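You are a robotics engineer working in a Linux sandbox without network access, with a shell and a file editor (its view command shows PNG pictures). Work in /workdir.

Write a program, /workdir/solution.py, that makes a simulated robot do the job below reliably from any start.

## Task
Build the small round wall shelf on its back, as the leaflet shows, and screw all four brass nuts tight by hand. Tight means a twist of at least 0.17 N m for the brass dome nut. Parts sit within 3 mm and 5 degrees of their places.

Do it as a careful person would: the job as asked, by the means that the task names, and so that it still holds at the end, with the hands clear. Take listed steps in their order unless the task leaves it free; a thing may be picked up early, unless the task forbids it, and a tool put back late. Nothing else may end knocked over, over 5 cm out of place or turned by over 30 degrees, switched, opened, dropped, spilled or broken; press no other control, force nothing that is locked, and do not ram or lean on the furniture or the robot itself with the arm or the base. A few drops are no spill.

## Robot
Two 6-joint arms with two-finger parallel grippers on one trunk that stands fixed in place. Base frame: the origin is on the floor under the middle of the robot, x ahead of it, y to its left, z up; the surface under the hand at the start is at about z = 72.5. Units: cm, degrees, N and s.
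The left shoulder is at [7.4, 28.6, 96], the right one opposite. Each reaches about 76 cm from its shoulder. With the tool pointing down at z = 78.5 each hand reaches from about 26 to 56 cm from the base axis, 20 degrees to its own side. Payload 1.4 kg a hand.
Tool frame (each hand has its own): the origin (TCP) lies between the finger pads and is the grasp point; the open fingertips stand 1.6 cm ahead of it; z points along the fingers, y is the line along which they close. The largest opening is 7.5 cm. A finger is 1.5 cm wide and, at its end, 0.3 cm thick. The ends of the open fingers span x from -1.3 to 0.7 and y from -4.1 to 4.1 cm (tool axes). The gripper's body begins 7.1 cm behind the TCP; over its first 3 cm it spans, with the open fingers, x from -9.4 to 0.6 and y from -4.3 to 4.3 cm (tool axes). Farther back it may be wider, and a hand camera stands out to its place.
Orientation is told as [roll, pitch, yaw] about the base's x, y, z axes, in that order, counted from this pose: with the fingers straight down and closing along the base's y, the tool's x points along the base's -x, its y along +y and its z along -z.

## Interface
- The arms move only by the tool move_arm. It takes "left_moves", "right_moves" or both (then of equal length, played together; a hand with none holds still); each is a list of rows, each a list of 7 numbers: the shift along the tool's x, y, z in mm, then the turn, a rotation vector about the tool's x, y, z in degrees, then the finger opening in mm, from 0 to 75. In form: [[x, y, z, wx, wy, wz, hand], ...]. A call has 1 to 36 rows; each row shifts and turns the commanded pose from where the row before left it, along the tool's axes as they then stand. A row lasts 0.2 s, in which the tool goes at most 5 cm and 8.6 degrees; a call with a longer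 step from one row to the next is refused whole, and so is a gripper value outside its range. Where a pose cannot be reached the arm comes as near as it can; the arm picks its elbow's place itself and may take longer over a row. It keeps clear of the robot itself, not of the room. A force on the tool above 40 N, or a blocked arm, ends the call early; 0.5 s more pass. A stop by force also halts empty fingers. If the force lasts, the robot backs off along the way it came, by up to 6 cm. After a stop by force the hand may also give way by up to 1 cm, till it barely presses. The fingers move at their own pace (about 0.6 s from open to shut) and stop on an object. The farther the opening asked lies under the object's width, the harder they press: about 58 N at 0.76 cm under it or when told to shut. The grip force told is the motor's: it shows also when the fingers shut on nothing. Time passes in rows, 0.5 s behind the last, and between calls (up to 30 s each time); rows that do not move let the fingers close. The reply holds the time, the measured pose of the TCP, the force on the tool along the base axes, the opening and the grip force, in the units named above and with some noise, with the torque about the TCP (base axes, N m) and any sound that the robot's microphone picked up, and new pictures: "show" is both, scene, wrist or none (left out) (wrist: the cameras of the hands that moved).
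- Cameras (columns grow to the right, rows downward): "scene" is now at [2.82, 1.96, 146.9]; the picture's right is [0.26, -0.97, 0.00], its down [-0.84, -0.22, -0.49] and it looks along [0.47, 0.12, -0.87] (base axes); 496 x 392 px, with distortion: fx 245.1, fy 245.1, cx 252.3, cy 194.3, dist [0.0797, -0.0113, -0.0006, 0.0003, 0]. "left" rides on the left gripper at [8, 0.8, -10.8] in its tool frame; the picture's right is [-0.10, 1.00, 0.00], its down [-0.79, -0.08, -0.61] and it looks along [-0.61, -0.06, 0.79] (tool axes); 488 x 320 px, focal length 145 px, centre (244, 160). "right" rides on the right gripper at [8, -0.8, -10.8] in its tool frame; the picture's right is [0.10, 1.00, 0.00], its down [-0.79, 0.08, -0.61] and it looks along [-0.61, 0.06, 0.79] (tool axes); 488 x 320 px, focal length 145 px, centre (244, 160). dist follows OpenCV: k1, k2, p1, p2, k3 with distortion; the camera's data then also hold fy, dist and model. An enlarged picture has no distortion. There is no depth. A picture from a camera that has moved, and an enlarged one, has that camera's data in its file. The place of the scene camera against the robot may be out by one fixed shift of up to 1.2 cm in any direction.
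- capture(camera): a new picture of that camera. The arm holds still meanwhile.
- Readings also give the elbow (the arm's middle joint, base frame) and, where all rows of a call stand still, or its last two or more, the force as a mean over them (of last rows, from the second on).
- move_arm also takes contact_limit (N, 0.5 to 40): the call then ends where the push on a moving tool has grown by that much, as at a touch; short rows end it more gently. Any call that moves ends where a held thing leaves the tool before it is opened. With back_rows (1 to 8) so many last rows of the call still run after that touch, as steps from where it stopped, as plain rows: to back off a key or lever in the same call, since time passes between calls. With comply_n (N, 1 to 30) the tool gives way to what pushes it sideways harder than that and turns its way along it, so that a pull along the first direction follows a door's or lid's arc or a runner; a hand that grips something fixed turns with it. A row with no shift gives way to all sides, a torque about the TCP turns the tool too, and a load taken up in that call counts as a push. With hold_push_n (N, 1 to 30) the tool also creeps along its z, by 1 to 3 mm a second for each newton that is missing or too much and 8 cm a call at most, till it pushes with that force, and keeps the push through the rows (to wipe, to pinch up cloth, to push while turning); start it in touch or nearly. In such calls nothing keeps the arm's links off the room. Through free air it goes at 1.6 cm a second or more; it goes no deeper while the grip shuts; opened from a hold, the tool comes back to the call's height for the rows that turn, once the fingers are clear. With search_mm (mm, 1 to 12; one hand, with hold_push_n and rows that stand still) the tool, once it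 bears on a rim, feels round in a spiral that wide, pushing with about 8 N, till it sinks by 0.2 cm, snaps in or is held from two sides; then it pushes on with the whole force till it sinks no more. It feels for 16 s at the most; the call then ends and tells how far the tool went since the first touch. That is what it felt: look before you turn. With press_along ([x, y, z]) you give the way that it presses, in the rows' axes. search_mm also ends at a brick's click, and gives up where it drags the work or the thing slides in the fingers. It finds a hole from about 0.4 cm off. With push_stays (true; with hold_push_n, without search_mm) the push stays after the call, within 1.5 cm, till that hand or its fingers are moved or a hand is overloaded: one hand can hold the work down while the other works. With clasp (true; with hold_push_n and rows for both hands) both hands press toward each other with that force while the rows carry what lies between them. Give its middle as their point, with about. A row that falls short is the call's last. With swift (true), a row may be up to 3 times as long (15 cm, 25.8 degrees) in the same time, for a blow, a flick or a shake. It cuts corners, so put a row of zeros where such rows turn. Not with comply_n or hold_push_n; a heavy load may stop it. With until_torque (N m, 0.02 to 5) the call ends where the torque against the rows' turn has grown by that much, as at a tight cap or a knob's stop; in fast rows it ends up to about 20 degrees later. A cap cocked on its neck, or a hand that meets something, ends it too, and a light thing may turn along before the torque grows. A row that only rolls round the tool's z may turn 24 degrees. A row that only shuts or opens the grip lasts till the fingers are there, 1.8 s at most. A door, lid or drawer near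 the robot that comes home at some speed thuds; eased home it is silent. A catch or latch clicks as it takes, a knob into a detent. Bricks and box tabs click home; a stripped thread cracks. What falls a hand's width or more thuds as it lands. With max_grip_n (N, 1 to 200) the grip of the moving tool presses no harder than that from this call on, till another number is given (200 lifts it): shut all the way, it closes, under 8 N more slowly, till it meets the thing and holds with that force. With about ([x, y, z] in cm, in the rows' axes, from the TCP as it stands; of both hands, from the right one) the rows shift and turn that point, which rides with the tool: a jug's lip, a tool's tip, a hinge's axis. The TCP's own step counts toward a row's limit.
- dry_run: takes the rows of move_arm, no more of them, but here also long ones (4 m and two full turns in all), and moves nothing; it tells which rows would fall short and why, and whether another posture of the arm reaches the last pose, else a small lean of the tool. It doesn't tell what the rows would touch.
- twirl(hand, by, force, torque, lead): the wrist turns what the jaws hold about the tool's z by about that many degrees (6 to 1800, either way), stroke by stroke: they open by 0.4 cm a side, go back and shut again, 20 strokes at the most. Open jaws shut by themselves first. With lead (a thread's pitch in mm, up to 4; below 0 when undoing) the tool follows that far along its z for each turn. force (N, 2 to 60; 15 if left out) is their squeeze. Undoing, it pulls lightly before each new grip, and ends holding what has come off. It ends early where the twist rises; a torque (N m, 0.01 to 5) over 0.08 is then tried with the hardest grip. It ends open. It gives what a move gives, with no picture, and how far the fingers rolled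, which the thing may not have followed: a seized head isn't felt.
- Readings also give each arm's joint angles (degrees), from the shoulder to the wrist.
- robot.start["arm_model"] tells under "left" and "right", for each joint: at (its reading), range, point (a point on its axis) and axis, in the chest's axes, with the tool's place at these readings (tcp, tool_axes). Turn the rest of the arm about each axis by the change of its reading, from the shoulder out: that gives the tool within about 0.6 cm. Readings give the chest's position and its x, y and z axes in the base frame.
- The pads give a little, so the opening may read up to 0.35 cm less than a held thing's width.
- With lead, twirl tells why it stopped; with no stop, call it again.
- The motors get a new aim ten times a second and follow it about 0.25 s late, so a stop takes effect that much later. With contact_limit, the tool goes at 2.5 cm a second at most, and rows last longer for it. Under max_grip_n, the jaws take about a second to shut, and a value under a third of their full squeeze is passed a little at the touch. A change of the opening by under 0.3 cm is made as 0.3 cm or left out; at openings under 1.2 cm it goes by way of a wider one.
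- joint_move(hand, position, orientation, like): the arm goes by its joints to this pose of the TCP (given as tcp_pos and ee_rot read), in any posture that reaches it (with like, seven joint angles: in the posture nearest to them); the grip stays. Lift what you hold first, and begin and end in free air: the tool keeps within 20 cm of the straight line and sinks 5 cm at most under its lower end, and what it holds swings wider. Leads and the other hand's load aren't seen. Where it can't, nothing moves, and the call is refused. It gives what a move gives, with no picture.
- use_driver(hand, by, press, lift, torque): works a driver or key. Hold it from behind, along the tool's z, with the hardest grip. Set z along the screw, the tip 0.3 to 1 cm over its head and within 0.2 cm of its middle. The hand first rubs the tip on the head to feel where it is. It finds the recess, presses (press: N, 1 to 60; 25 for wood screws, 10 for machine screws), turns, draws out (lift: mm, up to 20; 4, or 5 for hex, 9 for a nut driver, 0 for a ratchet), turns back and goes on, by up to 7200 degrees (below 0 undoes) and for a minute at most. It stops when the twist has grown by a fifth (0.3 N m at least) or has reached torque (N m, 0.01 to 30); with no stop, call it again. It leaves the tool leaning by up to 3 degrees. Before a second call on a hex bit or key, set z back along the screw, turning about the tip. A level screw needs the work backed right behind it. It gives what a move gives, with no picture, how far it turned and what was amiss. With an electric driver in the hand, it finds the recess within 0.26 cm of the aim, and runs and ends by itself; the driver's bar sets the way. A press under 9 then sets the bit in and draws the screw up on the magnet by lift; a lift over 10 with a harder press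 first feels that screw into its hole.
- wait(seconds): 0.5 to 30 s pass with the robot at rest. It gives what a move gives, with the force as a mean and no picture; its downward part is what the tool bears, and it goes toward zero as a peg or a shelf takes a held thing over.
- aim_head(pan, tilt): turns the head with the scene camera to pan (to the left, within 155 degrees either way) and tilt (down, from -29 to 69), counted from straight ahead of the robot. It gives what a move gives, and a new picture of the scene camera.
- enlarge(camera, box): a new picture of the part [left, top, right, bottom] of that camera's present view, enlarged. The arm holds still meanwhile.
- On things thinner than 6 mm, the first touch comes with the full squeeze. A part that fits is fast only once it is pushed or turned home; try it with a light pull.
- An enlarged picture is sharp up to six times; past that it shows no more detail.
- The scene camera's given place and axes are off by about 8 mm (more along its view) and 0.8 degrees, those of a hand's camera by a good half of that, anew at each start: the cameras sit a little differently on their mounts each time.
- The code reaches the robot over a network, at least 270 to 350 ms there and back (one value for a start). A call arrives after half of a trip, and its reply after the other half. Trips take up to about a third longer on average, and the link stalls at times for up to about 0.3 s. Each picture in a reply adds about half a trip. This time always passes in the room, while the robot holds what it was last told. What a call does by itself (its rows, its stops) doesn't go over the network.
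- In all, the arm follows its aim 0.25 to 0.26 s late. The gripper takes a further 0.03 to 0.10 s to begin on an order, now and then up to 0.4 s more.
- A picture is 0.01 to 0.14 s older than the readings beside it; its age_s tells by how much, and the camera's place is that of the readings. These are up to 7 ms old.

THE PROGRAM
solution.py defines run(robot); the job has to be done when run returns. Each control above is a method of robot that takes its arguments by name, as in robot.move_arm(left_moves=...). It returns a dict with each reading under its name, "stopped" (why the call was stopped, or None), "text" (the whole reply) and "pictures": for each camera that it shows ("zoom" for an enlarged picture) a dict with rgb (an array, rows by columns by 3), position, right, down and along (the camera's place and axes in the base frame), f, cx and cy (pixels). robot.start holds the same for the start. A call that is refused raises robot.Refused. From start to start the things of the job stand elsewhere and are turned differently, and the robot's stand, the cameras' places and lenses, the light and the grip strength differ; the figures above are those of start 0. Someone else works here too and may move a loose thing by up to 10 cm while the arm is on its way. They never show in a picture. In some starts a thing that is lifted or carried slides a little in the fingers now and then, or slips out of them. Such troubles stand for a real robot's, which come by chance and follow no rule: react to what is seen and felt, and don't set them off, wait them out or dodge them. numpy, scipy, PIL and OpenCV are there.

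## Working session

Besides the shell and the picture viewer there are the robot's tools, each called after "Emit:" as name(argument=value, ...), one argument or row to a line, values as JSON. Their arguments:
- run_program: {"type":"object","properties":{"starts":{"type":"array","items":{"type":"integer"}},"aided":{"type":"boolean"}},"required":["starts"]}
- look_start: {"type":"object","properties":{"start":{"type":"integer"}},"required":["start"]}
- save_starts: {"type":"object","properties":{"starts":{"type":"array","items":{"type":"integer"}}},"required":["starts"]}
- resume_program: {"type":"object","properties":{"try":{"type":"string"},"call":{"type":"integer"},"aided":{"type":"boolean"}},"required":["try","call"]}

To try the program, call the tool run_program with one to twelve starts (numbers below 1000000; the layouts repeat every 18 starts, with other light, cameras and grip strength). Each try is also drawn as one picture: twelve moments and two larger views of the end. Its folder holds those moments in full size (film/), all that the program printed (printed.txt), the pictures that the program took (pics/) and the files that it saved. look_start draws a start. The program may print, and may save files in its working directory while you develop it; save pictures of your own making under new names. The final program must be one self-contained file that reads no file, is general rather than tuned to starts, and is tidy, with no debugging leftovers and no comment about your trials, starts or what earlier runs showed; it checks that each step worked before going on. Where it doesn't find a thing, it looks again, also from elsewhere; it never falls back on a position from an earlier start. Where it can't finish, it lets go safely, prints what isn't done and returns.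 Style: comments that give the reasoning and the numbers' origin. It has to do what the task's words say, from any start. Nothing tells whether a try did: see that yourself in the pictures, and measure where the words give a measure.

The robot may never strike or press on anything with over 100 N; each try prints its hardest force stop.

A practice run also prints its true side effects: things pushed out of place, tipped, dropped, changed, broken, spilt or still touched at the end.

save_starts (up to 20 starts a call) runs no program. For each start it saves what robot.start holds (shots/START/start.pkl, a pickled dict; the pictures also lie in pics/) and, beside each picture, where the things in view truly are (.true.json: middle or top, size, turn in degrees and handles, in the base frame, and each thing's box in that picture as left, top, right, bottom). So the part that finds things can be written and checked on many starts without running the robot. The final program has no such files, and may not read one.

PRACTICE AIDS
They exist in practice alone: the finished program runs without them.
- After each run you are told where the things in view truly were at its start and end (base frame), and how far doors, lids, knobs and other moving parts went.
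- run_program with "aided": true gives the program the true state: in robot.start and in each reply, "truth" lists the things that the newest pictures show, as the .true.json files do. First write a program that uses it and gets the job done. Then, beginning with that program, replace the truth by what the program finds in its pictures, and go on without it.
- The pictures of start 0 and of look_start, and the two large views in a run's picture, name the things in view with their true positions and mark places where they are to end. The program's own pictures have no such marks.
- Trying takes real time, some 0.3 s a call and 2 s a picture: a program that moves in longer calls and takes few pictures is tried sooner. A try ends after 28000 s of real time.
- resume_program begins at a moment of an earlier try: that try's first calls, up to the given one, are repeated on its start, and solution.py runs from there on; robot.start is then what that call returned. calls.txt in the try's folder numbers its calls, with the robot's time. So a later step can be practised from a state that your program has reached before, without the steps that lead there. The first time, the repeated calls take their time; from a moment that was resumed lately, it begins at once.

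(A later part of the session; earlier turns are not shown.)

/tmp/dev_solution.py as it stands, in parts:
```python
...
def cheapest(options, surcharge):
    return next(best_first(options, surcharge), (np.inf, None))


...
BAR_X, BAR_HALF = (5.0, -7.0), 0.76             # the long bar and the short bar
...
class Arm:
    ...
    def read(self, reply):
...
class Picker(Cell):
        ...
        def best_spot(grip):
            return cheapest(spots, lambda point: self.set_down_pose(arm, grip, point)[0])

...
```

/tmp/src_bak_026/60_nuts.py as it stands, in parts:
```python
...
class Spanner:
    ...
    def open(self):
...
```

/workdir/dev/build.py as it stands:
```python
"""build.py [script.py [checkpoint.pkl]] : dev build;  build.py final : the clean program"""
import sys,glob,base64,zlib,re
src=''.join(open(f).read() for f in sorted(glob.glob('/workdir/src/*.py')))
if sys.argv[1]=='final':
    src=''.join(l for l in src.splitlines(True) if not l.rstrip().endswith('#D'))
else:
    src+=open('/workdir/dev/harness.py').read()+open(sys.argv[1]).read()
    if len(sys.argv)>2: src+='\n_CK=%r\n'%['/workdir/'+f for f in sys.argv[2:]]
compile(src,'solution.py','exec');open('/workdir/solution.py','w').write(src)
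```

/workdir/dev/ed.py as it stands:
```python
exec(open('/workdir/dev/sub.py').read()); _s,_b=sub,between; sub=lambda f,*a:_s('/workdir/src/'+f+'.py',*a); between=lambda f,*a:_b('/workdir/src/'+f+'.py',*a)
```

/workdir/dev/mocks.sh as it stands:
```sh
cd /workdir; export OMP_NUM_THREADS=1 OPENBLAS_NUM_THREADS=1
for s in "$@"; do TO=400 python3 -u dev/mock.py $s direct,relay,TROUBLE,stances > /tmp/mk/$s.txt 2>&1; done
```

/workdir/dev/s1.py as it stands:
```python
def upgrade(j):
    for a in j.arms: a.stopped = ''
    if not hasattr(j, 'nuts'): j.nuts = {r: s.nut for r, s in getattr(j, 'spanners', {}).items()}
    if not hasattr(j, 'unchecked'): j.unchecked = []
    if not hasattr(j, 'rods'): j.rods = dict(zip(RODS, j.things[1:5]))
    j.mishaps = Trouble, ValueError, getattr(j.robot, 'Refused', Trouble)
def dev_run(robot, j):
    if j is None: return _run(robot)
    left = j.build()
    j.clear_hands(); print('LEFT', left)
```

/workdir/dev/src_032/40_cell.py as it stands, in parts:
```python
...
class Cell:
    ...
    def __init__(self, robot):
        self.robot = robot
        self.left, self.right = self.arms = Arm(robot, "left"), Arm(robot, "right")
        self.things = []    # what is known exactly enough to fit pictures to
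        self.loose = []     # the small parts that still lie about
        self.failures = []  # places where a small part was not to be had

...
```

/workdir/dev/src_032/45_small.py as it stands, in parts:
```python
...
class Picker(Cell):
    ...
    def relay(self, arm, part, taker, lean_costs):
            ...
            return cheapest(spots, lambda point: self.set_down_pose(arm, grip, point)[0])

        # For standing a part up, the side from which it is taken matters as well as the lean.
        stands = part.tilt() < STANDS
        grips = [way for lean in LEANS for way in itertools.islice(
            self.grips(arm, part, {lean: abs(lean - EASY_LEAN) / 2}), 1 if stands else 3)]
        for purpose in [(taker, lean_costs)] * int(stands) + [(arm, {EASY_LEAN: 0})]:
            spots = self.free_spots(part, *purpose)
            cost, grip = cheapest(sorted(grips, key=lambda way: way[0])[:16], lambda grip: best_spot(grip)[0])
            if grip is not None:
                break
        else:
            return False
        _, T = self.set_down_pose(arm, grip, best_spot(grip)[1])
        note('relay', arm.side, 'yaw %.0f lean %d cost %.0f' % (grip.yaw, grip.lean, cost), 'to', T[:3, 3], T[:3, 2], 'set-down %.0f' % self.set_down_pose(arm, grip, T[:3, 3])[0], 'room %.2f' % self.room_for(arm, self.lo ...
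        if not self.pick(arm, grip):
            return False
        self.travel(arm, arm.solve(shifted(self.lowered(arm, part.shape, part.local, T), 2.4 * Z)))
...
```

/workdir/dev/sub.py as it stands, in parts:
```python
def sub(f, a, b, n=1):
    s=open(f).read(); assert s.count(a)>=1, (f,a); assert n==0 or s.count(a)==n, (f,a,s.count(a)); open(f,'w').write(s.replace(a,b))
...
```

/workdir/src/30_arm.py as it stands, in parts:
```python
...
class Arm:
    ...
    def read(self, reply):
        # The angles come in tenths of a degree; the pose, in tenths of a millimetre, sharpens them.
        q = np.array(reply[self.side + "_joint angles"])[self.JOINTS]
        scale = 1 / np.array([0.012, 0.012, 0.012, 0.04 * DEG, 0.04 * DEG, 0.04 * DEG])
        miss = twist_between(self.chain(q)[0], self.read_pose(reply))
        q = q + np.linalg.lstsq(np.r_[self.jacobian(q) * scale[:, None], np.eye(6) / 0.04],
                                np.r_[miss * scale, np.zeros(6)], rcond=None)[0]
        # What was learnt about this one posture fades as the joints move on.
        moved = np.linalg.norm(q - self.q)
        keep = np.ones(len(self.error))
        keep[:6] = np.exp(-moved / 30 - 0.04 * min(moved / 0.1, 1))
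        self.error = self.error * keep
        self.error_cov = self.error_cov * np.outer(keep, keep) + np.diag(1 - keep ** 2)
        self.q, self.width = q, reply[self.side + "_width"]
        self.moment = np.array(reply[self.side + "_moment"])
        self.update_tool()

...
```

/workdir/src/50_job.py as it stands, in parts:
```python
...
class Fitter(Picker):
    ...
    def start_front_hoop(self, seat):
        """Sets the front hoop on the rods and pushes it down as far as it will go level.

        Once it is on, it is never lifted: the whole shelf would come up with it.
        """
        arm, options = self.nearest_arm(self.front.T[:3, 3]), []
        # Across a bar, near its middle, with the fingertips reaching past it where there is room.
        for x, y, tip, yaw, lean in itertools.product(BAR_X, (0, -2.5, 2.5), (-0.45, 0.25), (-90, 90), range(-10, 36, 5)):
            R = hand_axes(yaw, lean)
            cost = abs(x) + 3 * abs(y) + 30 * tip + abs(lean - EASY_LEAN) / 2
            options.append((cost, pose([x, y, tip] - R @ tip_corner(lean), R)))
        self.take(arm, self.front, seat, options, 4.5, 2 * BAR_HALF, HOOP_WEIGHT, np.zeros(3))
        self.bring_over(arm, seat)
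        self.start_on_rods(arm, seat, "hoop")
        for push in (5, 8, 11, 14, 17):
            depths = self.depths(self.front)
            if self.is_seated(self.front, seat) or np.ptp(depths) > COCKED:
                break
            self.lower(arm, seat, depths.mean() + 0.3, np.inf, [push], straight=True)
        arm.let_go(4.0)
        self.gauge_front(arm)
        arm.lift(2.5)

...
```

```bash
cd /workdir; python3 - <<'E'
exec(open('/workdir/dev/ed.py').read())
sub('30_arm','''        self.moment = np.array(reply[self.side + "_moment"])
''','''        self.moment = np.array(reply[self.side + "_moment"])  #D
''')
sub('40_cell','self.left, self.right = self.arms = Arm','self.arms = Arm')
sub('45_small','''            cost, grip = cheapest(sorted(grips, key=lambda way: way[0])[:16], lambda grip: best_spot(grip)[0])
''','''            _, grip = cheapest(sorted(grips, key=lambda way: way[0])[:16], lambda grip: best_spot(grip)[0])
            cost = _  #D
''')
sub('50_job','''        for x, y, tip, yaw, lean in itertools.product(BAR_X, (0, -2.5, 2.5), (-0.45, 0.25), (-90, 90), range(-10, 36, 5)):
''','''        ways = itertools.product(BAR_X, (0, -2.5, 2.5), (-0.45, 0.25), (-90, 90), range(-10, 36, 5))
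        for x, y, tip, yaw, lean in ways:
''')
E
grep -n "\.left\b\|\.right\b" src/*.py dev/harness.py dev/s1.py dev/mock.py; (sh dev/mocks.sh 15 &  sh dev/mocks.sh 29; wait); grep -h -E "stances left|relay|LEFT" /tmp/mk/15.txt /tmp/mk/29.txt | cut -c1-110; find runs/031* \( -name 'fit*.pkl' -o -name 'pic*.pkl' -o -name '*.png' -path '*pics*' \) -delete; python3 dev/build.py dev/s1.py; df -h /workdir | tail -1
```

```text
   stances left (0, 1) {0: (22, -23, 180), 5: (20, -23, 180), 10: (17, -23, 180), 15: (14, -23, 180), 20: (12,
   relay right yaw 46 lean -10 cost 80 to [ 25.8 -19.2  73.4] [-0.15 -0.08 -0.98] set-down 33 room 0.74 [ 28.6
   stances left (0, 1) {0: (22, -23, 180), 5: (20, -23, 180), 10: (17, -23, 180), 15: (14, -23, 180), 20: (12,
   relay right yaw -40 lean -25 cost 30 to [ 40.2 -36.   73.4] [-0.24  0.35 -0.91] set-down 11 room 1.98 [-20.
   relay right yaw -12 lean 15 cost 58 to [ 35.4 -21.6  73.4] [ 0.26  0.   -0.97] set-down 10 room 1.27 [ 16.0
   stances left (0, 1) {0: (22, -23, 180), 5: (20, -23, 180), 10: (17, -23, 180), 15: (14, -23, 180), 20: (12,
LEFT [] least camera room 0.9468206037381108 ('right', array([-11.93,  20.73, 142.65,   3.53,  90.08,   0.01])
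   relay right yaw -8 lean -15 cost 67 to [ 47.4 -29.   73.4] [-0.01  0.26 -0.97] set-down 43 room 1.00 [-10.8
LEFT [] least camera room 0.8849525036992247 ('right', array([ -7.57,  28.4 , 137.88,  30.35,  88.51,   0.43])
/dev/vda        252G   14G   68G  17% /
```

Emit:
run_program(
  starts=[91,92,96,106,101,105,90,95,97,99,100,104],
  aided=false,
)

```text
start 91: the program ran to its end; ended at 3130 s after 1421 calls; force stops 0; side effects: none; picture: runs/033_start91/film.png
truly, at the start (base frame, cm): front hoop middle [50.5, 38.0, 75.6], turned -90.0 degrees; long drilled plank middle [50.5, -23.5, 78.4], turned 180.0 degrees; short drilled plank middle [50.5, -17.0, 78.4], turned 180.0 degrees; white spacer middle [34.3, -35.4, 73.9], turned 166.0 degrees; white spacer middle [39.9, -27.5, 73.9], turned -7.0 degrees; white spacer middle [43.2, -29.9, 73.9], turned -178.0 degrees; brass dome nut middle [41.4, -33.5, 74.2], turned -86.0 degrees; brass dome nut middle [49.7, -35.2, 74.2], turned -176.0 degrees; brass dome nut middle [54.0, -35.5, 74.2], turned 90.0 degrees; brass dome nut middle [60.7, -33.7, 74.2], turned 61.0 degrees; back hoop middle [50.5, 4.0, 80.2], turned -90.0 degrees; hoop shelf job board middle [50.5, 8.0, 74.0], turned -90.0 degrees
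truly, at the end (base frame, cm): front hoop middle [50.3, 4.1, 85.7], turned -89.0 degrees; long drilled plank middle [55.3, 4.1, 79.3], turned -89.0 degrees; short drilled plank middle [43.4, 4.1, 79.3], turned -89.0 degrees; white spacer middle [55.3, 15.3, 84.8], turned -123.0 degrees; white spacer middle [43.3, 13.4, 84.8], turned 52.0 degrees; white spacer middle [43.5, -5.4, 84.8], turned 21.0 degrees; white spacer middle [55.5, -7.0, 84.8], turned -153.0 degrees; brass dome nut middle [43.4, -5.4, 87.0], turned 19.0 degrees; brass dome nut middle [55.5, -7.1, 87.0], turned -100.0 degrees; brass dome nut middle [43.2, 13.4, 87.0], turned -135.0 degrees; brass dome nut middle [55.2, 15.3, 87.0], turned -173.0 degrees
The shelf is built and its four nuts are tight.

start 92: the program ran to its end; ended at 3291 s after 1516 calls; force stops 0; side effects: none; picture: runs/033_start92/film.png
truly, at the start (base frame, cm): front hoop middle [50.5, 38.0, 75.6], turned -90.0 degrees; long drilled plank middle [50.5, -23.5, 78.4], turned 180.0 degrees; short drilled plank middle [50.5, -17.0, 78.4], turned 180.0 degrees; white spacer middle [42.3, -30.8, 73.9], turned 126.0 degrees; white spacer middle [31.9, -25.1, 73.2], turned -87.0 degrees; white spacer middle [39.5, -26.5, 73.9], turned 134.0 degrees; brass dome nut middle [40.0, -35.5, 74.2], turned 90.0 degrees; brass dome nut middle [47.0, -35.5, 74.2], turned 90.0 degrees; brass dome nut middle [54.0, -35.5, 74.2], turned 90.0 degrees; brass dome nut middle [58.7, -34.7, 74.2], turned -133.0 degrees; back hoop middle [50.5, 4.0, 80.2], turned -90.0 degrees; hoop shelf job board middle [50.5, 8.0, 74.0], turned -90.0 degrees
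truly, at the end (base frame, cm): front hoop middle [50.1, 4.0, 85.7], turned -91.0 degrees; long drilled plank middle [55.1, 3.9, 79.3], turned -91.0 degrees; short drilled plank middle [43.2, 4.1, 79.3], turned -91.0 degrees; white spacer middle [55.3, 15.1, 84.8], turned -173.0 degrees; white spacer middle [43.3, 13.5, 84.8], turned 38.0 degrees; white spacer middle [43.0, -5.3, 84.8], turned 159.0 degrees; white spacer middle [55.0, -7.3, 84.8], turned 108.0 degrees; brass dome nut middle [43.0, -5.3, 87.0], turned -149.0 degrees; brass dome nut middle [55.3, 15.1, 87.0], turned -155.0 degrees; brass dome nut middle [54.9, -7.3, 87.0], turned 154.0 degrees; brass dome nut middle [43.3, 13.5, 87.0], turned 3.0 degrees
The shelf is built and its four nuts are tight.

start 96: the program ran to its end; ended at 3391 s after 1625 calls; force stops 0; side effects: none; picture: runs/033_start96/film.png
truly, at the start (base frame, cm): front hoop middle [50.5, 43.0, 75.6], turned -90.0 degrees; long drilled plank middle [50.5, -18.5, 78.4], turned 180.0 degrees; short drilled plank middle [50.5, -12.0, 78.4], turned 180.0 degrees; white spacer middle [32.3, -19.4, 73.0], turned -117.0 degrees; white spacer middle [39.7, -21.5, 73.9], turned 92.0 degrees; brass dome nut middle [34.0, -29.2, 74.2], turned 14.0 degrees; brass dome nut middle [47.2, -25.4, 74.2], turned 84.0 degrees; brass dome nut middle [54.0, -30.5, 74.2], turned 90.0 degrees; brass dome nut middle [61.0, -30.5, 74.2], turned 90.0 degrees; back hoop middle [50.5, 9.0, 80.2], turned -90.0 degrees; hoop shelf job board middle [50.5, 13.0, 74.0], turned -90.0 degrees
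truly, at the end (base frame, cm): front hoop middle [49.9, 8.9, 85.7], turned -92.0 degrees; long drilled plank middle [54.8, 8.7, 79.3], turned -92.0 degrees; short drilled plank middle [42.8, 9.1, 79.3], turned -92.0 degrees; white spacer middle [54.4, -2.4, 84.8], turned -94.0 degrees; white spacer middle [42.6, -0.2, 84.8], turned 109.0 degrees; brass dome nut middle [43.3, 18.6, 87.0], turned 162.0 degrees; brass dome nut middle [42.5, -0.2, 87.0], turned 172.0 degrees; brass dome nut middle [55.3, 19.9, 87.0], turned -161.0 degrees; brass dome nut middle [54.5, -2.5, 87.0], turned 142.0 degrees
The shelf is built and its four nuts are tight.

start 106: the program ran to its end; ended at 2919 s after 1340 calls; force stops 0; side effects: none; picture: runs/033_start106/film.png
truly, at the start (base frame, cm): front hoop middle [35.5, 48.0, 75.6], turned -90.0 degrees; long drilled plank middle [35.5, -13.5, 78.4], turned -180.0 degrees; short drilled plank middle [35.5, -7.0, 78.4], turned -180.0 degrees; white spacer middle [35.9, -19.2, 73.9], turned 83.0 degrees; white spacer middle [22.3, -16.6, 73.9], turned -66.0 degrees; white spacer middle [43.8, -20.2, 73.9], turned -87.0 degrees; brass dome nut middle [17.7, -20.3, 73.9], turned -25.0 degrees; brass dome nut middle [32.0, -25.5, 74.2], turned 90.0 degrees; brass dome nut middle [39.0, -25.5, 74.2], turned 90.0 degrees; brass dome nut middle [45.6, -24.2, 74.2], turned 126.0 degrees; back hoop middle [35.5, 14.0, 80.2], turned -90.0 degrees; hoop shelf job board middle [35.5, 18.0, 74.0], turned -90.0 degrees
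truly, at the end (base frame, cm): front hoop middle [35.2, 14.0, 85.7], turned -92.0 degrees; long drilled plank middle [40.2, 14.0, 79.3], turned -91.0 degrees; short drilled plank middle [28.3, 14.1, 79.3], turned -91.0 degrees; white spacer middle [40.0, 2.8, 84.8], turned 111.0 degrees; white spacer middle [28.4, 23.6, 84.8], turned -69.0 degrees; white spacer middle [28.0, 4.8, 84.8], turned -52.0 degrees; brass dome nut middle [28.4, 23.6, 87.0], turned -9.0 degrees; brass dome nut middle [40.4, 25.1, 87.0], turned -146.0 degrees; brass dome nut middle [28.0, 4.8, 87.0], turned -149.0 degrees; brass dome nut middle [39.9, 2.7, 87.0], turned -144.0 degrees
The shelf is built and its four nuts are tight.

start 101: the program ran to its end; ended at 3044 s after 1471 calls; force stops 0; side effects: none; picture: runs/033_start101/film.png
truly, at the start (base frame, cm): front hoop middle [35.5, 33.0, 75.6], turned -90.0 degrees; long drilled plank middle [35.5, -28.5, 78.4], turned 180.0 degrees; short drilled plank middle [35.5, -22.0, 78.4], turned 180.0 degrees; white spacer middle [20.2, -32.1, 73.9], turned 100.0 degrees; white spacer middle [41.0, -31.5, 73.9], turned 1.0 degrees; white spacer middle [36.4, -32.8, 73.9], turned -104.0 degrees; white spacer middle [51.5, -36.4, 73.9], turned 5.0 degrees; brass dome nut middle [27.5, -37.4, 74.2], turned -79.0 degrees; brass dome nut middle [32.0, -40.5, 74.2], turned 90.0 degrees; brass dome nut middle [38.1, -40.6, 74.2], turned -123.0 degrees; brass dome nut middle [42.8, -39.5, 74.2], turned -176.0 degrees; back hoop middle [35.5, -1.0, 80.2], turned -90.0 degrees; hoop shelf job board middle [35.5, 3.0, 74.0], turned -90.0 degrees; checked duster middle [66.5, -32.7, 74.6], its own corners [[64.1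, -34.3, 72.6], [69.2, -24.0, 72.6], [69.1, -28.6, 76.9], [57.9, -43.7, 72.6]], 21% lying open; orange t-shirt middle [66.8, -7.6, 75.7], its own corners (two of the hem, then the upper outer ends) [[58.9, -8.0, 72.6], [66.1, -7.2, 72.6], [71.7, -17.4, 72.6], [61.3, 0.1, 72.6]], the middle of its top edge [75.2, -9.8, 73.0], 21% lying open
truly, at the end (base frame, cm): front hoop middle [35.4, -0.9, 85.7], turned -88.0 degrees; long drilled plank middle [40.5, -0.7, 79.3], turned -88.0 degrees; short drilled plank middle [28.5, -1.0, 79.3], turned -88.0 degrees; white spacer middle [28.2, 8.4, 84.8], turned -112.0 degrees; white spacer middle [28.8, -10.4, 84.8], turned -57.0 degrees; white spacer middle [40.8, -11.9, 84.8], turned 46.0 degrees; brass dome nut middle [40.1, 10.5, 87.0], turned -49.0 degrees; brass dome nut middle [28.2, 8.3, 87.0], turned -111.0 degrees; brass dome nut middle [28.8, -10.5, 87.0], turned 10.0 degrees; brass dome nut middle [40.8, -11.9, 87.0], turned -57.0 degrees; dragonfly plaque middle [47.5, 80.0, 76.9], turned -94.0 degrees
The shelf is built and its four nuts are tight.

start 105: the program ran to its end; ended at 2850 s after 1235 calls; force stops 0; side effects: none; picture: runs/033_start105/film.png
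truly, at the start (base frame, cm): front hoop middle [35.5, 38.0, 75.6], turned -90.0 degrees; long drilled plank middle [35.5, -23.5, 78.4], turned 180.0 degrees; short drilled plank middle [35.5, -17.0, 78.4], turned 180.0 degrees; white spacer middle [26.3, -33.4, 73.9], turned -149.0 degrees; white spacer middle [35.5, -29.8, 73.9], turned 173.0 degrees; white spacer middle [23.3, -29.6, 73.9], turned 13.0 degrees; white spacer middle [42.4, -27.9, 73.9], turned -54.0 degrees; brass dome nut middle [21.0, -37.0, 74.2], turned -70.0 degrees; brass dome nut middle [32.0, -35.5, 74.2], turned 90.0 degrees; brass dome nut middle [39.0, -35.5, 74.2], turned 90.0 degrees; brass dome nut middle [43.8, -34.9, 74.2], turned -70.0 degrees; back hoop middle [35.5, 4.0, 80.2], turned -90.0 degrees; hoop shelf job board middle [35.5, 8.0, 74.0], turned -90.0 degrees; checked duster middle [66.5, -27.7, 74.6], its own corners [[64.1, -29.3, 72.6], [69.2, -19.0, 72.6], [69.1, -23.6, 76.9], [57.9, -38.7, 72.6]], 21% lying open; orange t-shirt middle [66.8, -2.6, 75.7], its own corners (two of the hem, then the upper outer ends) [[58.9, -3.0, 72.6], [66.1, -2.2, 72.6], [71.7, -12.4, 72.6], [61.3, 5.1, 72.6]], the middle of its top edge [75.2, -4.8, 73.0], 21% lying open
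truly, at the end (base frame, cm): front hoop middle [35.4, 4.2, 85.7], turned -88.0 degrees; long drilled plank middle [40.5, 4.3, 79.3], turned -89.0 degrees; short drilled plank middle [28.5, 4.1, 79.3], turned -89.0 degrees; white spacer middle [40.7, -6.9, 84.8], turned -155.0 degrees; white spacer middle [28.6, -5.3, 84.8], turned -12.0 degrees; brass dome nut middle [28.3, 13.4, 87.0], turned 22.0 degrees; brass dome nut middle [40.2, 15.5, 87.0], turned -174.0 degrees; brass dome nut middle [40.7, -6.9, 87.0], turned -149.0 degrees; brass dome nut middle [28.6, -5.4, 87.0], turned 61.0 degrees; dragonfly plaque middle [47.5, 85.0, 76.9], turned -94.0 degrees
The shelf is built and its four nuts are tight.

start 90: the program ran to its end; ended at 3059 s after 1543 calls; force stops 0; side effects: none; picture: runs/033_start90/film.png
truly, at the start (base frame, cm): front hoop middle [45.5, 43.0, 75.6], turned -90.0 degrees; long drilled plank middle [45.5, -18.5, 78.4], turned 180.0 degrees; short drilled plank middle [45.5, -12.0, 78.4], turned 180.0 degrees; white spacer middle [32.6, -21.6, 73.9], turned 126.0 degrees; white spacer middle [55.9, -26.4, 73.9], turned 21.0 degrees; white spacer middle [61.1, -24.9, 73.9], turned -155.0 degrees; brass dome nut middle [37.8, -23.6, 74.2], turned 25.0 degrees; brass dome nut middle [42.0, -30.5, 74.2], turned 90.0 degrees; brass dome nut middle [49.0, -30.5, 74.2], turned 90.0 degrees; brass dome nut middle [56.0, -30.5, 74.2], turned 90.0 degrees; back hoop middle [45.5, 9.0, 80.2], turned -90.0 degrees; hoop shelf job board middle [45.5, 13.0, 74.0], turned -90.0 degrees
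truly, at the end (base frame, cm): front hoop middle [45.2, 9.1, 85.7], turned -88.0 degrees; long drilled plank middle [50.2, 9.2, 79.3], turned -88.0 degrees; short drilled plank middle [38.2, 8.9, 79.3], turned -88.0 degrees; white spacer middle [49.9, 20.4, 84.8], turned 179.0 degrees; white spacer middle [38.6, -0.5, 84.8], turned 63.0 degrees; white spacer middle [50.6, -2.0, 84.8], turned 40.0 degrees; brass dome nut middle [38.5, -0.5, 87.0], turned 139.0 degrees; brass dome nut middle [49.9, 20.4, 87.0], turned -132.0 degrees; brass dome nut middle [37.9, 18.3, 87.0], turned -133.0 degrees; brass dome nut middle [50.6, -1.9, 87.0], turned 169.0 degrees
the short plank: it does not go over the rods' tips
The shelf is built and its four nuts are tight.

start 95: the program ran to its end; ended at 1377 s after 697 calls; force stops 0; side effects: none; picture: runs/033_start95/film.png
truly, at the start (base frame, cm): front hoop middle [40.5, 43.0, 75.6], turned -90.0 degrees; long drilled plank middle [40.5, -18.5, 78.4], turned 180.0 degrees; short drilled plank middle [40.5, -12.0, 78.4], turned 180.0 degrees; white spacer middle [38.5, -21.8, 73.9], turned 164.0 degrees; white spacer middle [55.2, -25.6, 73.9], turned 83.0 degrees; white spacer middle [34.9, -22.2, 73.9], turned 129.0 degrees; white spacer middle [32.6, -31.4, 73.9], turned 113.0 degrees; brass dome nut middle [26.4, -24.4, 74.2], turned 126.0 degrees; brass dome nut middle [38.9, -26.5, 74.2], turned 107.0 degrees; brass dome nut middle [44.0, -30.5, 74.2], turned 90.0 degrees; brass dome nut middle [51.0, -30.5, 74.2], turned 90.0 degrees; back hoop middle [40.5, 9.0, 80.2], turned -90.0 degrees; hoop shelf job board middle [40.5, 13.0, 74.0], turned -90.0 degrees; orange t-shirt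 middle [71.8, 2.4, 75.7], its own corners (two of the hem, then the upper outer ends) [[63.9, 2.0, 72.6], [71.1, 2.8, 72.6], [76.7, -7.4, 72.6], [66.3, 10.1, 72.6]], the middle of its top edge [80.2, 0.2, 73.0], 21% lying open
truly, at the end (base frame, cm): front hoop middle [40.5, 9.1, 85.7], turned -90.0 degrees; long drilled plank middle [45.5, 9.1, 79.3], turned -89.0 degrees; short drilled plank middle [33.5, 9.1, 79.3], turned -90.0 degrees; white spacer middle [33.5, -0.4, 84.8], turned -158.0 degrees; white spacer middle [45.5, -2.0, 84.8], turned 113.0 degrees; white spacer middle [45.4, 20.2, 84.8], turned -125.0 degrees; brass dome nut middle [26.4, -24.4, 74.2], turned 126.0 degrees; brass dome nut middle [45.5, -2.1, 87.0], turned -107.0 degrees; brass dome nut middle [44.0, -30.5, 74.2], turned 90.0 degrees; brass dome nut middle [51.0, -30.5, 74.2], turned 90.0 degrees
the near left spacer: the part or the back hoop is not where it was
the far right nut: the part or the back hoop is not where it was
the far right nut: the part or the back hoop is not where it was
the far right nut: the part or the back hoop is not where it was
the far right nut: the part or the back hoop is not where it was
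the far right nut: the part or the back hoop is not where it was
the far right nut: the part or the back hoop is not where it was
Not done: the far right nut, the near right nut, the far left nut, the near left nut, the last check of the nuts

start 97: the program ran to its end; ended at 2959 s after 1345 calls; force stops 0; side effects: none; picture: runs/033_start97/film.png
truly, at the start (base frame, cm): front hoop middle [35.5, 43.0, 75.6], turned -90.0 degrees; long drilled plank middle [35.5, -18.5, 78.4], turned 180.0 degrees; short drilled plank middle [35.5, -12.0, 78.4], turned 180.0 degrees; white spacer middle [49.1, -26.2, 73.9], turned 63.0 degrees; white spacer middle [39.7, -24.0, 73.9], turned 57.0 degrees; white spacer middle [28.9, -25.3, 73.9], turned -64.0 degrees; white spacer middle [35.8, -24.5, 73.9], turned 85.0 degrees; brass dome nut middle [20.6, -28.4, 74.2], turned 166.0 degrees; brass dome nut middle [30.3, -29.4, 74.2], turned 110.0 degrees; brass dome nut middle [39.0, -30.5, 74.2], turned 90.0 degrees; brass dome nut middle [46.0, -30.5, 74.2], turned 90.0 degrees; back hoop middle [35.5, 9.0, 80.2], turned -90.0 degrees; hoop shelf job board middle [35.5, 13.0, 74.0], turned -90.0 degrees; orange t-shirt middle [66.8, 2.4, 75.7], its own corners (two of the hem, then the upper outer ends) [[58.9, 2.0, 72.6], [66.1, 2.8, 72.6], [71.7, -7.4, 72.6], [61.3, 10.1, 72.6]], the middle of its top edge [75.2, 0.2, 73.0], 21% lying open
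truly, at the end (base frame, cm): front hoop middle [34.9, 9.3, 85.7], turned -87.0 degrees; long drilled plank middle [39.8, 9.5, 79.3], turned -87.0 degrees; short drilled plank middle [28.0, 8.9, 79.3], turned -87.0 degrees; white spacer middle [40.5, -1.7, 84.8], turned 94.0 degrees; white spacer middle [28.4, -0.4, 84.8], turned 131.0 degrees; brass dome nut middle [27.4, 18.3, 87.0], turned -155.0 degrees; brass dome nut middle [39.3, 20.7, 87.0], turned 167.0 degrees; brass dome nut middle [28.4, -0.4, 87.0], turned -134.0 degrees; brass dome nut middle [40.4, -1.6, 87.0], turned -149.0 degrees
The shelf is built and its four nuts are tight.

start 99: the program ran to its end; ended at 3018 s after 1381 calls; force stops 0; side effects: none; picture: runs/033_start99/film.png
truly, at the start (base frame, cm): front hoop middle [45.5, 38.0, 75.6], turned -90.0 degrees; long drilled plank middle [45.5, -23.5, 78.4], turned 180.0 degrees; short drilled plank middle [45.5, -17.0, 78.4], turned 180.0 degrees; white spacer middle [46.1, -30.6, 73.9], turned -178.0 degrees; white spacer middle [53.9, -26.9, 73.9], turned 95.0 degrees; white spacer middle [40.5, -30.0, 73.9], turned 38.0 degrees; brass dome nut middle [33.9, -28.9, 74.2], turned -109.0 degrees; brass dome nut middle [38.7, -35.9, 74.2], turned -58.0 degrees; brass dome nut middle [49.0, -35.5, 74.2], turned 90.0 degrees; brass dome nut middle [56.0, -35.5, 74.2], turned 90.0 degrees; back hoop middle [45.5, 4.0, 80.2], turned -90.0 degrees; hoop shelf job board middle [45.5, 8.0, 74.0], turned -90.0 degrees
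truly, at the end (base frame, cm): front hoop middle [45.5, 4.2, 85.7], turned -92.0 degrees; long drilled plank middle [50.5, 4.0, 79.3], turned -92.0 degrees; short drilled plank middle [38.6, 4.5, 79.3], turned -92.0 degrees; white spacer middle [38.2, -4.9, 84.8], turned -141.0 degrees; white spacer middle [50.2, -7.1, 84.8], turned 108.0 degrees; brass dome nut middle [50.9, 15.2, 87.0], turned 15.0 degrees; brass dome nut middle [38.8, 13.8, 87.0], turned 111.0 degrees; brass dome nut middle [38.3, -5.0, 87.0], turned -151.0 degrees; brass dome nut middle [50.2, -7.1, 87.0], turned 168.0 degrees
the long plank: a part slipped out of the fingers
The shelf is built and its four nuts are tight.

start 100: the program ran to its end; ended at 3088 s after 1366 calls; force stops 0; side effects: none; picture: runs/033_start100/film.png
truly, at the start (base frame, cm): front hoop middle [35.5, 43.0, 75.6], turned -90.0 degrees; long drilled plank middle [35.5, -18.5, 78.4], turned 180.0 degrees; short drilled plank middle [35.5, -12.0, 78.4], turned 180.0 degrees; white spacer middle [32.4, -25.7, 73.9], turned -167.0 degrees; white spacer middle [45.5, -25.8, 73.9], turned 34.0 degrees; white spacer middle [20.7, -32.0, 73.9], turned -67.0 degrees; white spacer middle [28.1, -23.9, 73.9], turned 74.0 degrees; brass dome nut middle [21.9, -27.4, 74.2], turned 58.0 degrees; brass dome nut middle [32.0, -30.5, 74.2], turned 90.0 degrees; brass dome nut middle [39.0, -30.5, 74.2], turned 90.0 degrees; brass dome nut middle [46.0, -30.5, 74.2], turned 90.0 degrees; back hoop middle [35.5, 9.0, 80.2], turned -90.0 degrees; hoop shelf job board middle [35.5, 13.0, 74.0], turned -90.0 degrees; checked duster middle [66.5, -22.7, 74.6], its own corners [[64.1, -24.3, 72.6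], [69.2, -14.0, 72.6], [69.1, -18.6, 76.9], [57.9, -33.7, 72.6]], 21% lying open; orange t-shirt middle [66.8, 2.4, 75.7], its own corners (two of the hem, then the upper outer ends) [[58.9, 2.0, 72.6], [66.1, 2.8, 72.6], [71.7, -7.4, 72.6], [61.3, 10.1, 72.6]], the middle of its top edge [75.2, 0.2, 73.0], 21% lying open
truly, at the end (base frame, cm): front hoop middle [34.8, 9.2, 85.7], turned -90.0 degrees; long drilled plank middle [39.8, 9.1, 79.3], turned -91.0 degrees; short drilled plank middle [27.7, 9.3, 79.3], turned -90.0 degrees; white spacer middle [27.7, -0.2, 84.8], turned -121.0 degrees; white spacer middle [39.7, -2.1, 84.8], turned 64.0 degrees; white spacer middle [27.8, 18.6, 84.8], turned 98.0 degrees; brass dome nut middle [27.8, 18.6, 87.0], turned 83.0 degrees; brass dome nut middle [39.8, 20.3, 87.0], turned -174.0 degrees; brass dome nut middle [27.7, -0.2, 87.0], turned -138.0 degrees; brass dome nut middle [39.7, -2.1, 87.0], turned -152.0 degrees
The shelf is built and its four nuts are tight.

start 104: the program ran to its end; ended at 3081 s after 1448 calls; force stops 0; side effects: none; picture: runs/033_start104/film.png
truly, at the start (base frame, cm): front hoop middle [45.5, 33.0, 75.6], turned -90.0 degrees; long drilled plank middle [45.5, -28.5, 78.4], turned -180.0 degrees; short drilled plank middle [45.5, -22.0, 78.4], turned -180.0 degrees; brass dome nut middle [34.0, -41.0, 74.2], turned 133.0 degrees; brass dome nut middle [42.0, -40.5, 74.2], turned 90.0 degrees; brass dome nut middle [49.0, -40.5, 74.2], turned 90.0 degrees; brass dome nut middle [56.0, -40.5, 74.2], turned 90.0 degrees; back hoop middle [45.5, -1.0, 80.2], turned -90.0 degrees; hoop shelf job board middle [45.5, 3.0, 74.0], turned -90.0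 degrees
truly, at the end (base frame, cm): front hoop middle [45.4, -1.1, 85.7], turned -90.0 degrees; long drilled plank middle [50.5, -1.1, 79.3], turned -90.0 degrees; short drilled plank middle [38.5, -1.0, 79.3], turned -90.0 degrees; white spacer middle [50.4, -12.3, 84.8], turned -38.0 degrees; white spacer middle [38.4, -10.4, 84.8], turned -29.0 degrees; brass dome nut middle [50.5, 10.1, 87.0], turned -59.0 degrees; brass dome nut middle [38.5, 8.4, 87.0], turned -151.0 degrees; brass dome nut middle [38.4, -10.4, 87.0], turned -146.0 degrees; brass dome nut middle [50.4, -12.3, 87.0], turned 170.0 degrees
The shelf is built and its four nuts are tight.
```

```bash
cd /workdir; ls; df -h /workdir | tail -1; ls runs | tail -30; wc -l src/*.py
```

```text
dev
pics
runs
shots
solution.py
src
start0
/dev/vda        252G   23G   59G  29% /
031_start65
031_start66
031_start67
031_start69
031_start70
031_start71
032_start73
032_start74
032_start75
032_start76
032_start78
032_start80
032_start83
032_start84
032_start85
032_start87
032_start88
032_start89
033_start100
033_start101
033_start104
033_start105
033_start106
033_start90
033_start91
033_start92
033_start95
033_start96
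033_start97
033_start99
   337 src/10_geometry.py
   366 src/20_vision.py
   388 src/30_arm.py
   306 src/40_cell.py
   294 src/45_small.py
   443 src/50_job.py
   143 src/60_nuts.py
   152 src/70_run.py
  2429 total
```

```bash
cd /workdir; cp -r src dev/src_033 2>/dev/null; ls dev; grep -n -v -E "settle|step |fit[0-9]{4}|loose" runs/033_start95/notes.txt | tail -80 | cut -c1-220
```

```text
arm0.py
base.py
bias.py
build.py
cal.pkl
cal.py
cal2.py
cal3.py
calls.py
col.py
drift.py
ed.py
fing.py
fits.py
g.pkl
geo.py
geo2.py
geo3.py
geo4.py
harness.py
ins.py
kin.py
lib.py
m.png
m2.png
mock.py
mocks.sh
mont.py
n.sh
nutstarts.py
p1.py
pm.py
reach.py
refit.py
s1.py
s2.py
src_031
src_032
src_033
sub.py
t1.py
t_56.py
t_70.py
t_gauge.py
t_plan.py
t_rod.py
t_spots.py
tight.py
vis0.py
x2.py
617:[530 950s 1802] STROKE 0.12 by 180 '' [-0.14  0.18  0.03] 2.21 [ 0.14 -0.18  0.12]
618:[533 959s 1810] SWUNG [ 0.    0.08 -0.1 ]
620:[537 961s 1815] NUT turned 538 yaw 125 gap 0.45 w 4.8 hand off [-0.07  0.13 -0.28] hoop [0.03 0.01 0.11] [40.09  8.48] 1.0 
628:[541 970s 1822] HOLD [-0.1  -0.01 -0.04] 2.21
629:[542 980s 1860] STROKE 0.12 by 180 '' [-0.1   0.19  0.01] 2.24 [ 0.01 -0.17 -0.08]
630:[545 989s 1866] SWUNG [0.03 0.14 0.2 ]
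632:[549 992s 1872] NUT turned 718 yaw 125 gap 0.40 w 4.8 hand off [-0.08  0.14  0.09] hoop [-0.02 -0.02 -0.11] [40.07  8.46] 0.9 
634:[550 995s 1878] HOLD [-0.12  0.13  0.1 ] 2.21
635:[551 1007s 1930] STROKE 0.12 by 179 '' [ 0.01 -0.08  0.03] 2.21 [-0.   -0.17  0.03]
636:[554 1015s 1939] SWUNG [-0.   -0.14 -0.1 ]
638:[558 1018s 1946] NUT turned 898 yaw 125 gap 0.35 w 4.8 hand off [-0.07 -0.07 -0.13] hoop [0.01 0.   0.04] [40.08  8.46] 0.9 
640:[559 1022s 1951] HOLD [-0.06 -0.04 -0.13] 2.21
641:[560 1034s 2008] STROKE 0.12 by 180 '' [-0.02  0.1  -0.02] 2.21 [-0.   -0.03 -0.16]
642:[563 1042s 2017] SWUNG [-0.12  0.07 -0.37]
645:[567 1045s 2024] NUT turned 1077 yaw 125 gap 0.29 w 4.8 hand off [0.13 0.12 0.45] hoop [-0.02 -0.02 -0.06] [40.06  8.45] 0.8 
653:[571 1054s 2033] HOLD [0.03 0.05 0.14] 2.21
654:[572 1064s 2078] STROKE 0.12 by 179 '' [-0.1  -0.01  0.05] 2.21 [-0.07 -0.08 -0.09]
655:[575 1072s 2087] SWUNG [ 0.11 -0.07  0.09]
657:[579 1075s 2092] NUT turned 1257 yaw 125 gap 0.25 w 4.8 hand off [0.11 0.01 0.01] hoop [0.01 0.01 0.02] [40.07  8.45] 0.9 
659:[580 1079s 2098] HOLD [ 0.04 -0.06  0.01] 2.24
660:[581 1090s 2149] STROKE 0.12 by 180 '' [-0.23  0.31  0.  ] 2.21 [-0.04  0.13  0.  ]
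661:[584 1099s 2159] SWUNG [-0.03 -0.01 -0.14]
663:[588 1101s 2164] NUT turned 1436 yaw 125 gap 0.21 w 4.8 hand off [ 0.02 -0.02  0.15] hoop [0.02 0.01 0.04] [40.09  8.46] 0.9 
665:[589 1105s 2169] HOLD [-0.01 -0.06  0.15] 2.21
666:[590 1117s 2225] STROKE 0.12 by 179 '' [-0.14  0.03  0.04] 2.21 [0.03 0.01 0.09]
667:[593 1125s 2235] SWUNG [-0.06  0.18  0.21]
669:[597 1128s 2241] NUT turned 1616 yaw 125 gap 0.17 w 4.8 hand off [-0.21 -0.09 -0.27] hoop [0.01 0.   0.06] [40.1   8.47] 1.0 
675:[600 1134s 2248] HOLD [-0.1  -0.08 -0.04] 2.21
676:[601 1146s 2305] STROKE 0.12 by 180 '' [-0.04 -0.07 -0.05] 2.21 [ 0.07 -0.07  0.09]
677:[605 1156s 2320] SWUNG [ 0.06 -0.05 -0.14]
681:[609 1158s 2328] TROUBLE the far right nut Trouble('the part or the back hoop is not where it was') 
682:[610 1164s 2332] travel right [-57.7  19.   82.   77.   90.  -17. ] room 2.8
684:[612 1171s 2339] AGAIN 0.87 [40.09  8.48 73.37] 0.9348014347214002 was [40.1   8.47] 0.9609873873122758
689:[614 1171s 2342] SHOWS nut (0, -1) 0.84 [  5.02 -11.21  12.86]
690:[614 1171s 2344] stances right (0, -1) {10: (23, 35, 180), 15: (14, 35, 180), 20: (13, 35, 165), 25: (16, 35, 165), 30: (18, 35, 165), 35: (21, 35, 165), 40: (24, 35, 150)}
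691:[614 1171s 2344] travel right [37.13 35.26 72.   46.6  88.85 -5.25] room 2.0
693:[618 1182s 2355] NUT turned 0 yaw 43 gap 0.09 w 4.8 hand off [-0.33  0.02  3.73] hoop [-0.01 -0.02  0.13] [40.1   8.47] 1.1 
694:[619 1187s 2358] SWUNG [ 0.15 -0.19 -0.37]
696:[623 1189s 2363] NUT turned 0 yaw 124 gap 0.10 w 4.8 hand off [ 0.11 -0.02 -0.06] hoop [ 0.01 -0.   -0.11] [40.11  8.47] 1.0 
698:[624 1193s 2369] HOLD [ 0.05 -0.08 -0.07] 2.24
699:[625 1205s 2429] STROKE 0.12 by 164 '' [-0.07  0.01  0.03] 2.24 [ 0.02  0.02 -0.11]
700:[629 1215s 2444] SWUNG [ 0.12 -0.06 -0.01]
704:[633 1217s 2452] TROUBLE the far right nut Trouble('the part or the back hoop is not where it was') 
705:[633 1217s 2452] travel right [-57.7  19.   82.   77.   90.  -17. ] room 2.8
707:[635 1228s 2461] AGAIN 0.87 [40.11  8.49 73.37] 0.9914347802253102 was [40.11  8.47] 0.9939159367941313
712:[637 1228s 2464] SHOWS nut (0, -1) 0.84 [  5.01 -11.2   12.83]
713:[637 1228s 2466] stances right (0, -1) {10: (23, 35, 180), 15: (14, 35, 180), 20: (12, 35, 180), 25: (16, 35, 165), 30: (18, 35, 165), 35: (21, 35, 165), 40: (24, 35, 150)}
714:[637 1228s 2466] travel right [37.4  35.21 72.17 46.45 91.57  2.11] room 2.0
716:[641 1239s 2477] NUT turned 0 yaw 35 gap 0.04 w 4.8 hand off [-0.53  0.26  3.03] hoop [ 0.   -0.02  0.04] [40.12  8.49] 1.1 
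717:[642 1244s 2480] SWUNG [ 0.3  -0.1   0.26]
719:[646 1247s 2486] NUT turned 0 yaw 124 gap 0.07 w 4.8 hand off [ 0.1  -0.2  -0.61] hoop [ 0.   -0.01 -0.03] [40.13  8.48] 1.1 
723:[648 1253s 2493] HOLD [ 0.1  -0.09  0.15] 2.38
724:[649 1263s 2540] STROKE 0.12 by 179 '' [-0.16  0.2   0.02] 2.38 [0.01 0.03 0.16]
725:[653 1272s 2559] SWUNG [-0.1  -0.11 -0.21]
729:[657 1275s 2566] TROUBLE the far right nut Trouble('the part or the back hoop is not where it was') 
730:[657 1275s 2566] travel right [-57.7  19.   82.   77.   90.  -17. ] room 2.8
732:[659 1286s 2574] AGAIN 0.86 [40.12  8.49 73.37] 1.0449637206393907 was [40.13  8.48] 1.0674008086253979
737:[661 1286s 2577] SHOWS nut (0, -1) 0.79 [  5.01 -11.2   12.8 ]
738:[661 1286s 2580] stances right (0, -1) {10: (23, 35, 180), 15: (14, 35, 180), 20: (12, 35, 180), 25: (16, 35, 165), 30: (18, 35, 165), 35: (21, 35, 165), 40: (24, 35, 150)}
739:[661 1286s 2580] travel right [37.38 35.24 72.19 46.41 91.55  2.1 ] room 2.6
741:[665 1297s 2590] NUT turned 0 yaw 35 gap -0.01 w 4.8 hand off [-0.01  0.12  3.09] hoop [-0.   -0.02  0.12] [40.13  8.49] 1.2 
742:[666 1302s 2593] SWUNG [ 0.02 -0.17  0.04]
746:[670 1305s 2601] TROUBLE the far right nut Trouble('the part or the back hoop is not where it was') 
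747:[670 1305s 2601] travel right [-57.7  19.   82.   77.   90.  -17. ] room 2.8
749:[672 1317s 2610] AGAIN 0.87 [40.12  8.49 73.37] 1.0459714543700864 was [40.13  8.49] 1.208802879429102
754:[674 1317s 2612] SHOWS nut (0, -1) 0.78 [  5.01 -11.2   12.8 ]
755:[674 1317s 2614] stances right (0, -1) {10: (23, 35, 180), 15: (14, 35, 180), 20: (12, 35, 180), 25: (16, 35, 165), 30: (18, 35, 165), 35: (21, 35, 165), 40: (24, 35, 150)}
756:[674 1317s 2614] travel right [37.37 35.22 72.22 46.39 91.54  2.12] room 2.6
758:[678 1327s 2624] NUT turned 0 yaw 35 gap -0.00 w 4.8 hand off [0.   0.18 3.38] hoop [-0.01 -0.02  0.15] [40.12  8.49] 1.2 
759:[679 1333s 2627] SWUNG [-0.05 -0.11 -0.04]
763:[683 1335s 2635] TROUBLE the far right nut Trouble('the part or the back hoop is not where it was') 
764:[683 1335s 2635] travel right [-57.7  19.   82.   77.   90.  -17. ] room 2.8
766:[685 1347s 2643] AGAIN 0.87 [40.12  8.49 73.37] 1.0475133953625118 was [40.12  8.49] 1.2339574079050304
771:[687 1347s 2646] SHOWS nut (0, -1) 0.76 [  5.01 -11.2   12.8 ]
772:[687 1347s 2648] stances right (0, -1) {10: (23, 35, 180), 15: (14, 35, 180), 20: (12, 35, 180), 25: (16, 35, 165), 30: (18, 35, 165), 35: (21, 35, 165), 40: (24, 35, 150)}
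773:[687 1347s 2648] travel right [37.36 35.2  72.24 46.38 91.54  2.13] room 2.6
775:[691 1358s 2657] NUT turned 0 yaw 35 gap -0.01 w 4.8 hand off [-0.19 -0.12  2.85] hoop [-0.   -0.02  0.07] [40.13  8.49] 1.2 
776:[692 1363s 2661] SWUNG [ 0.14 -0.13  0.17]
780:[696 1366s 2668] TROUBLE the far right nut Trouble('the part or the back hoop is not where it was') 
781:[696 1366s 2668] travel right [-57.7  19.   82.   77.   90.  -17. ] room 2.8
```

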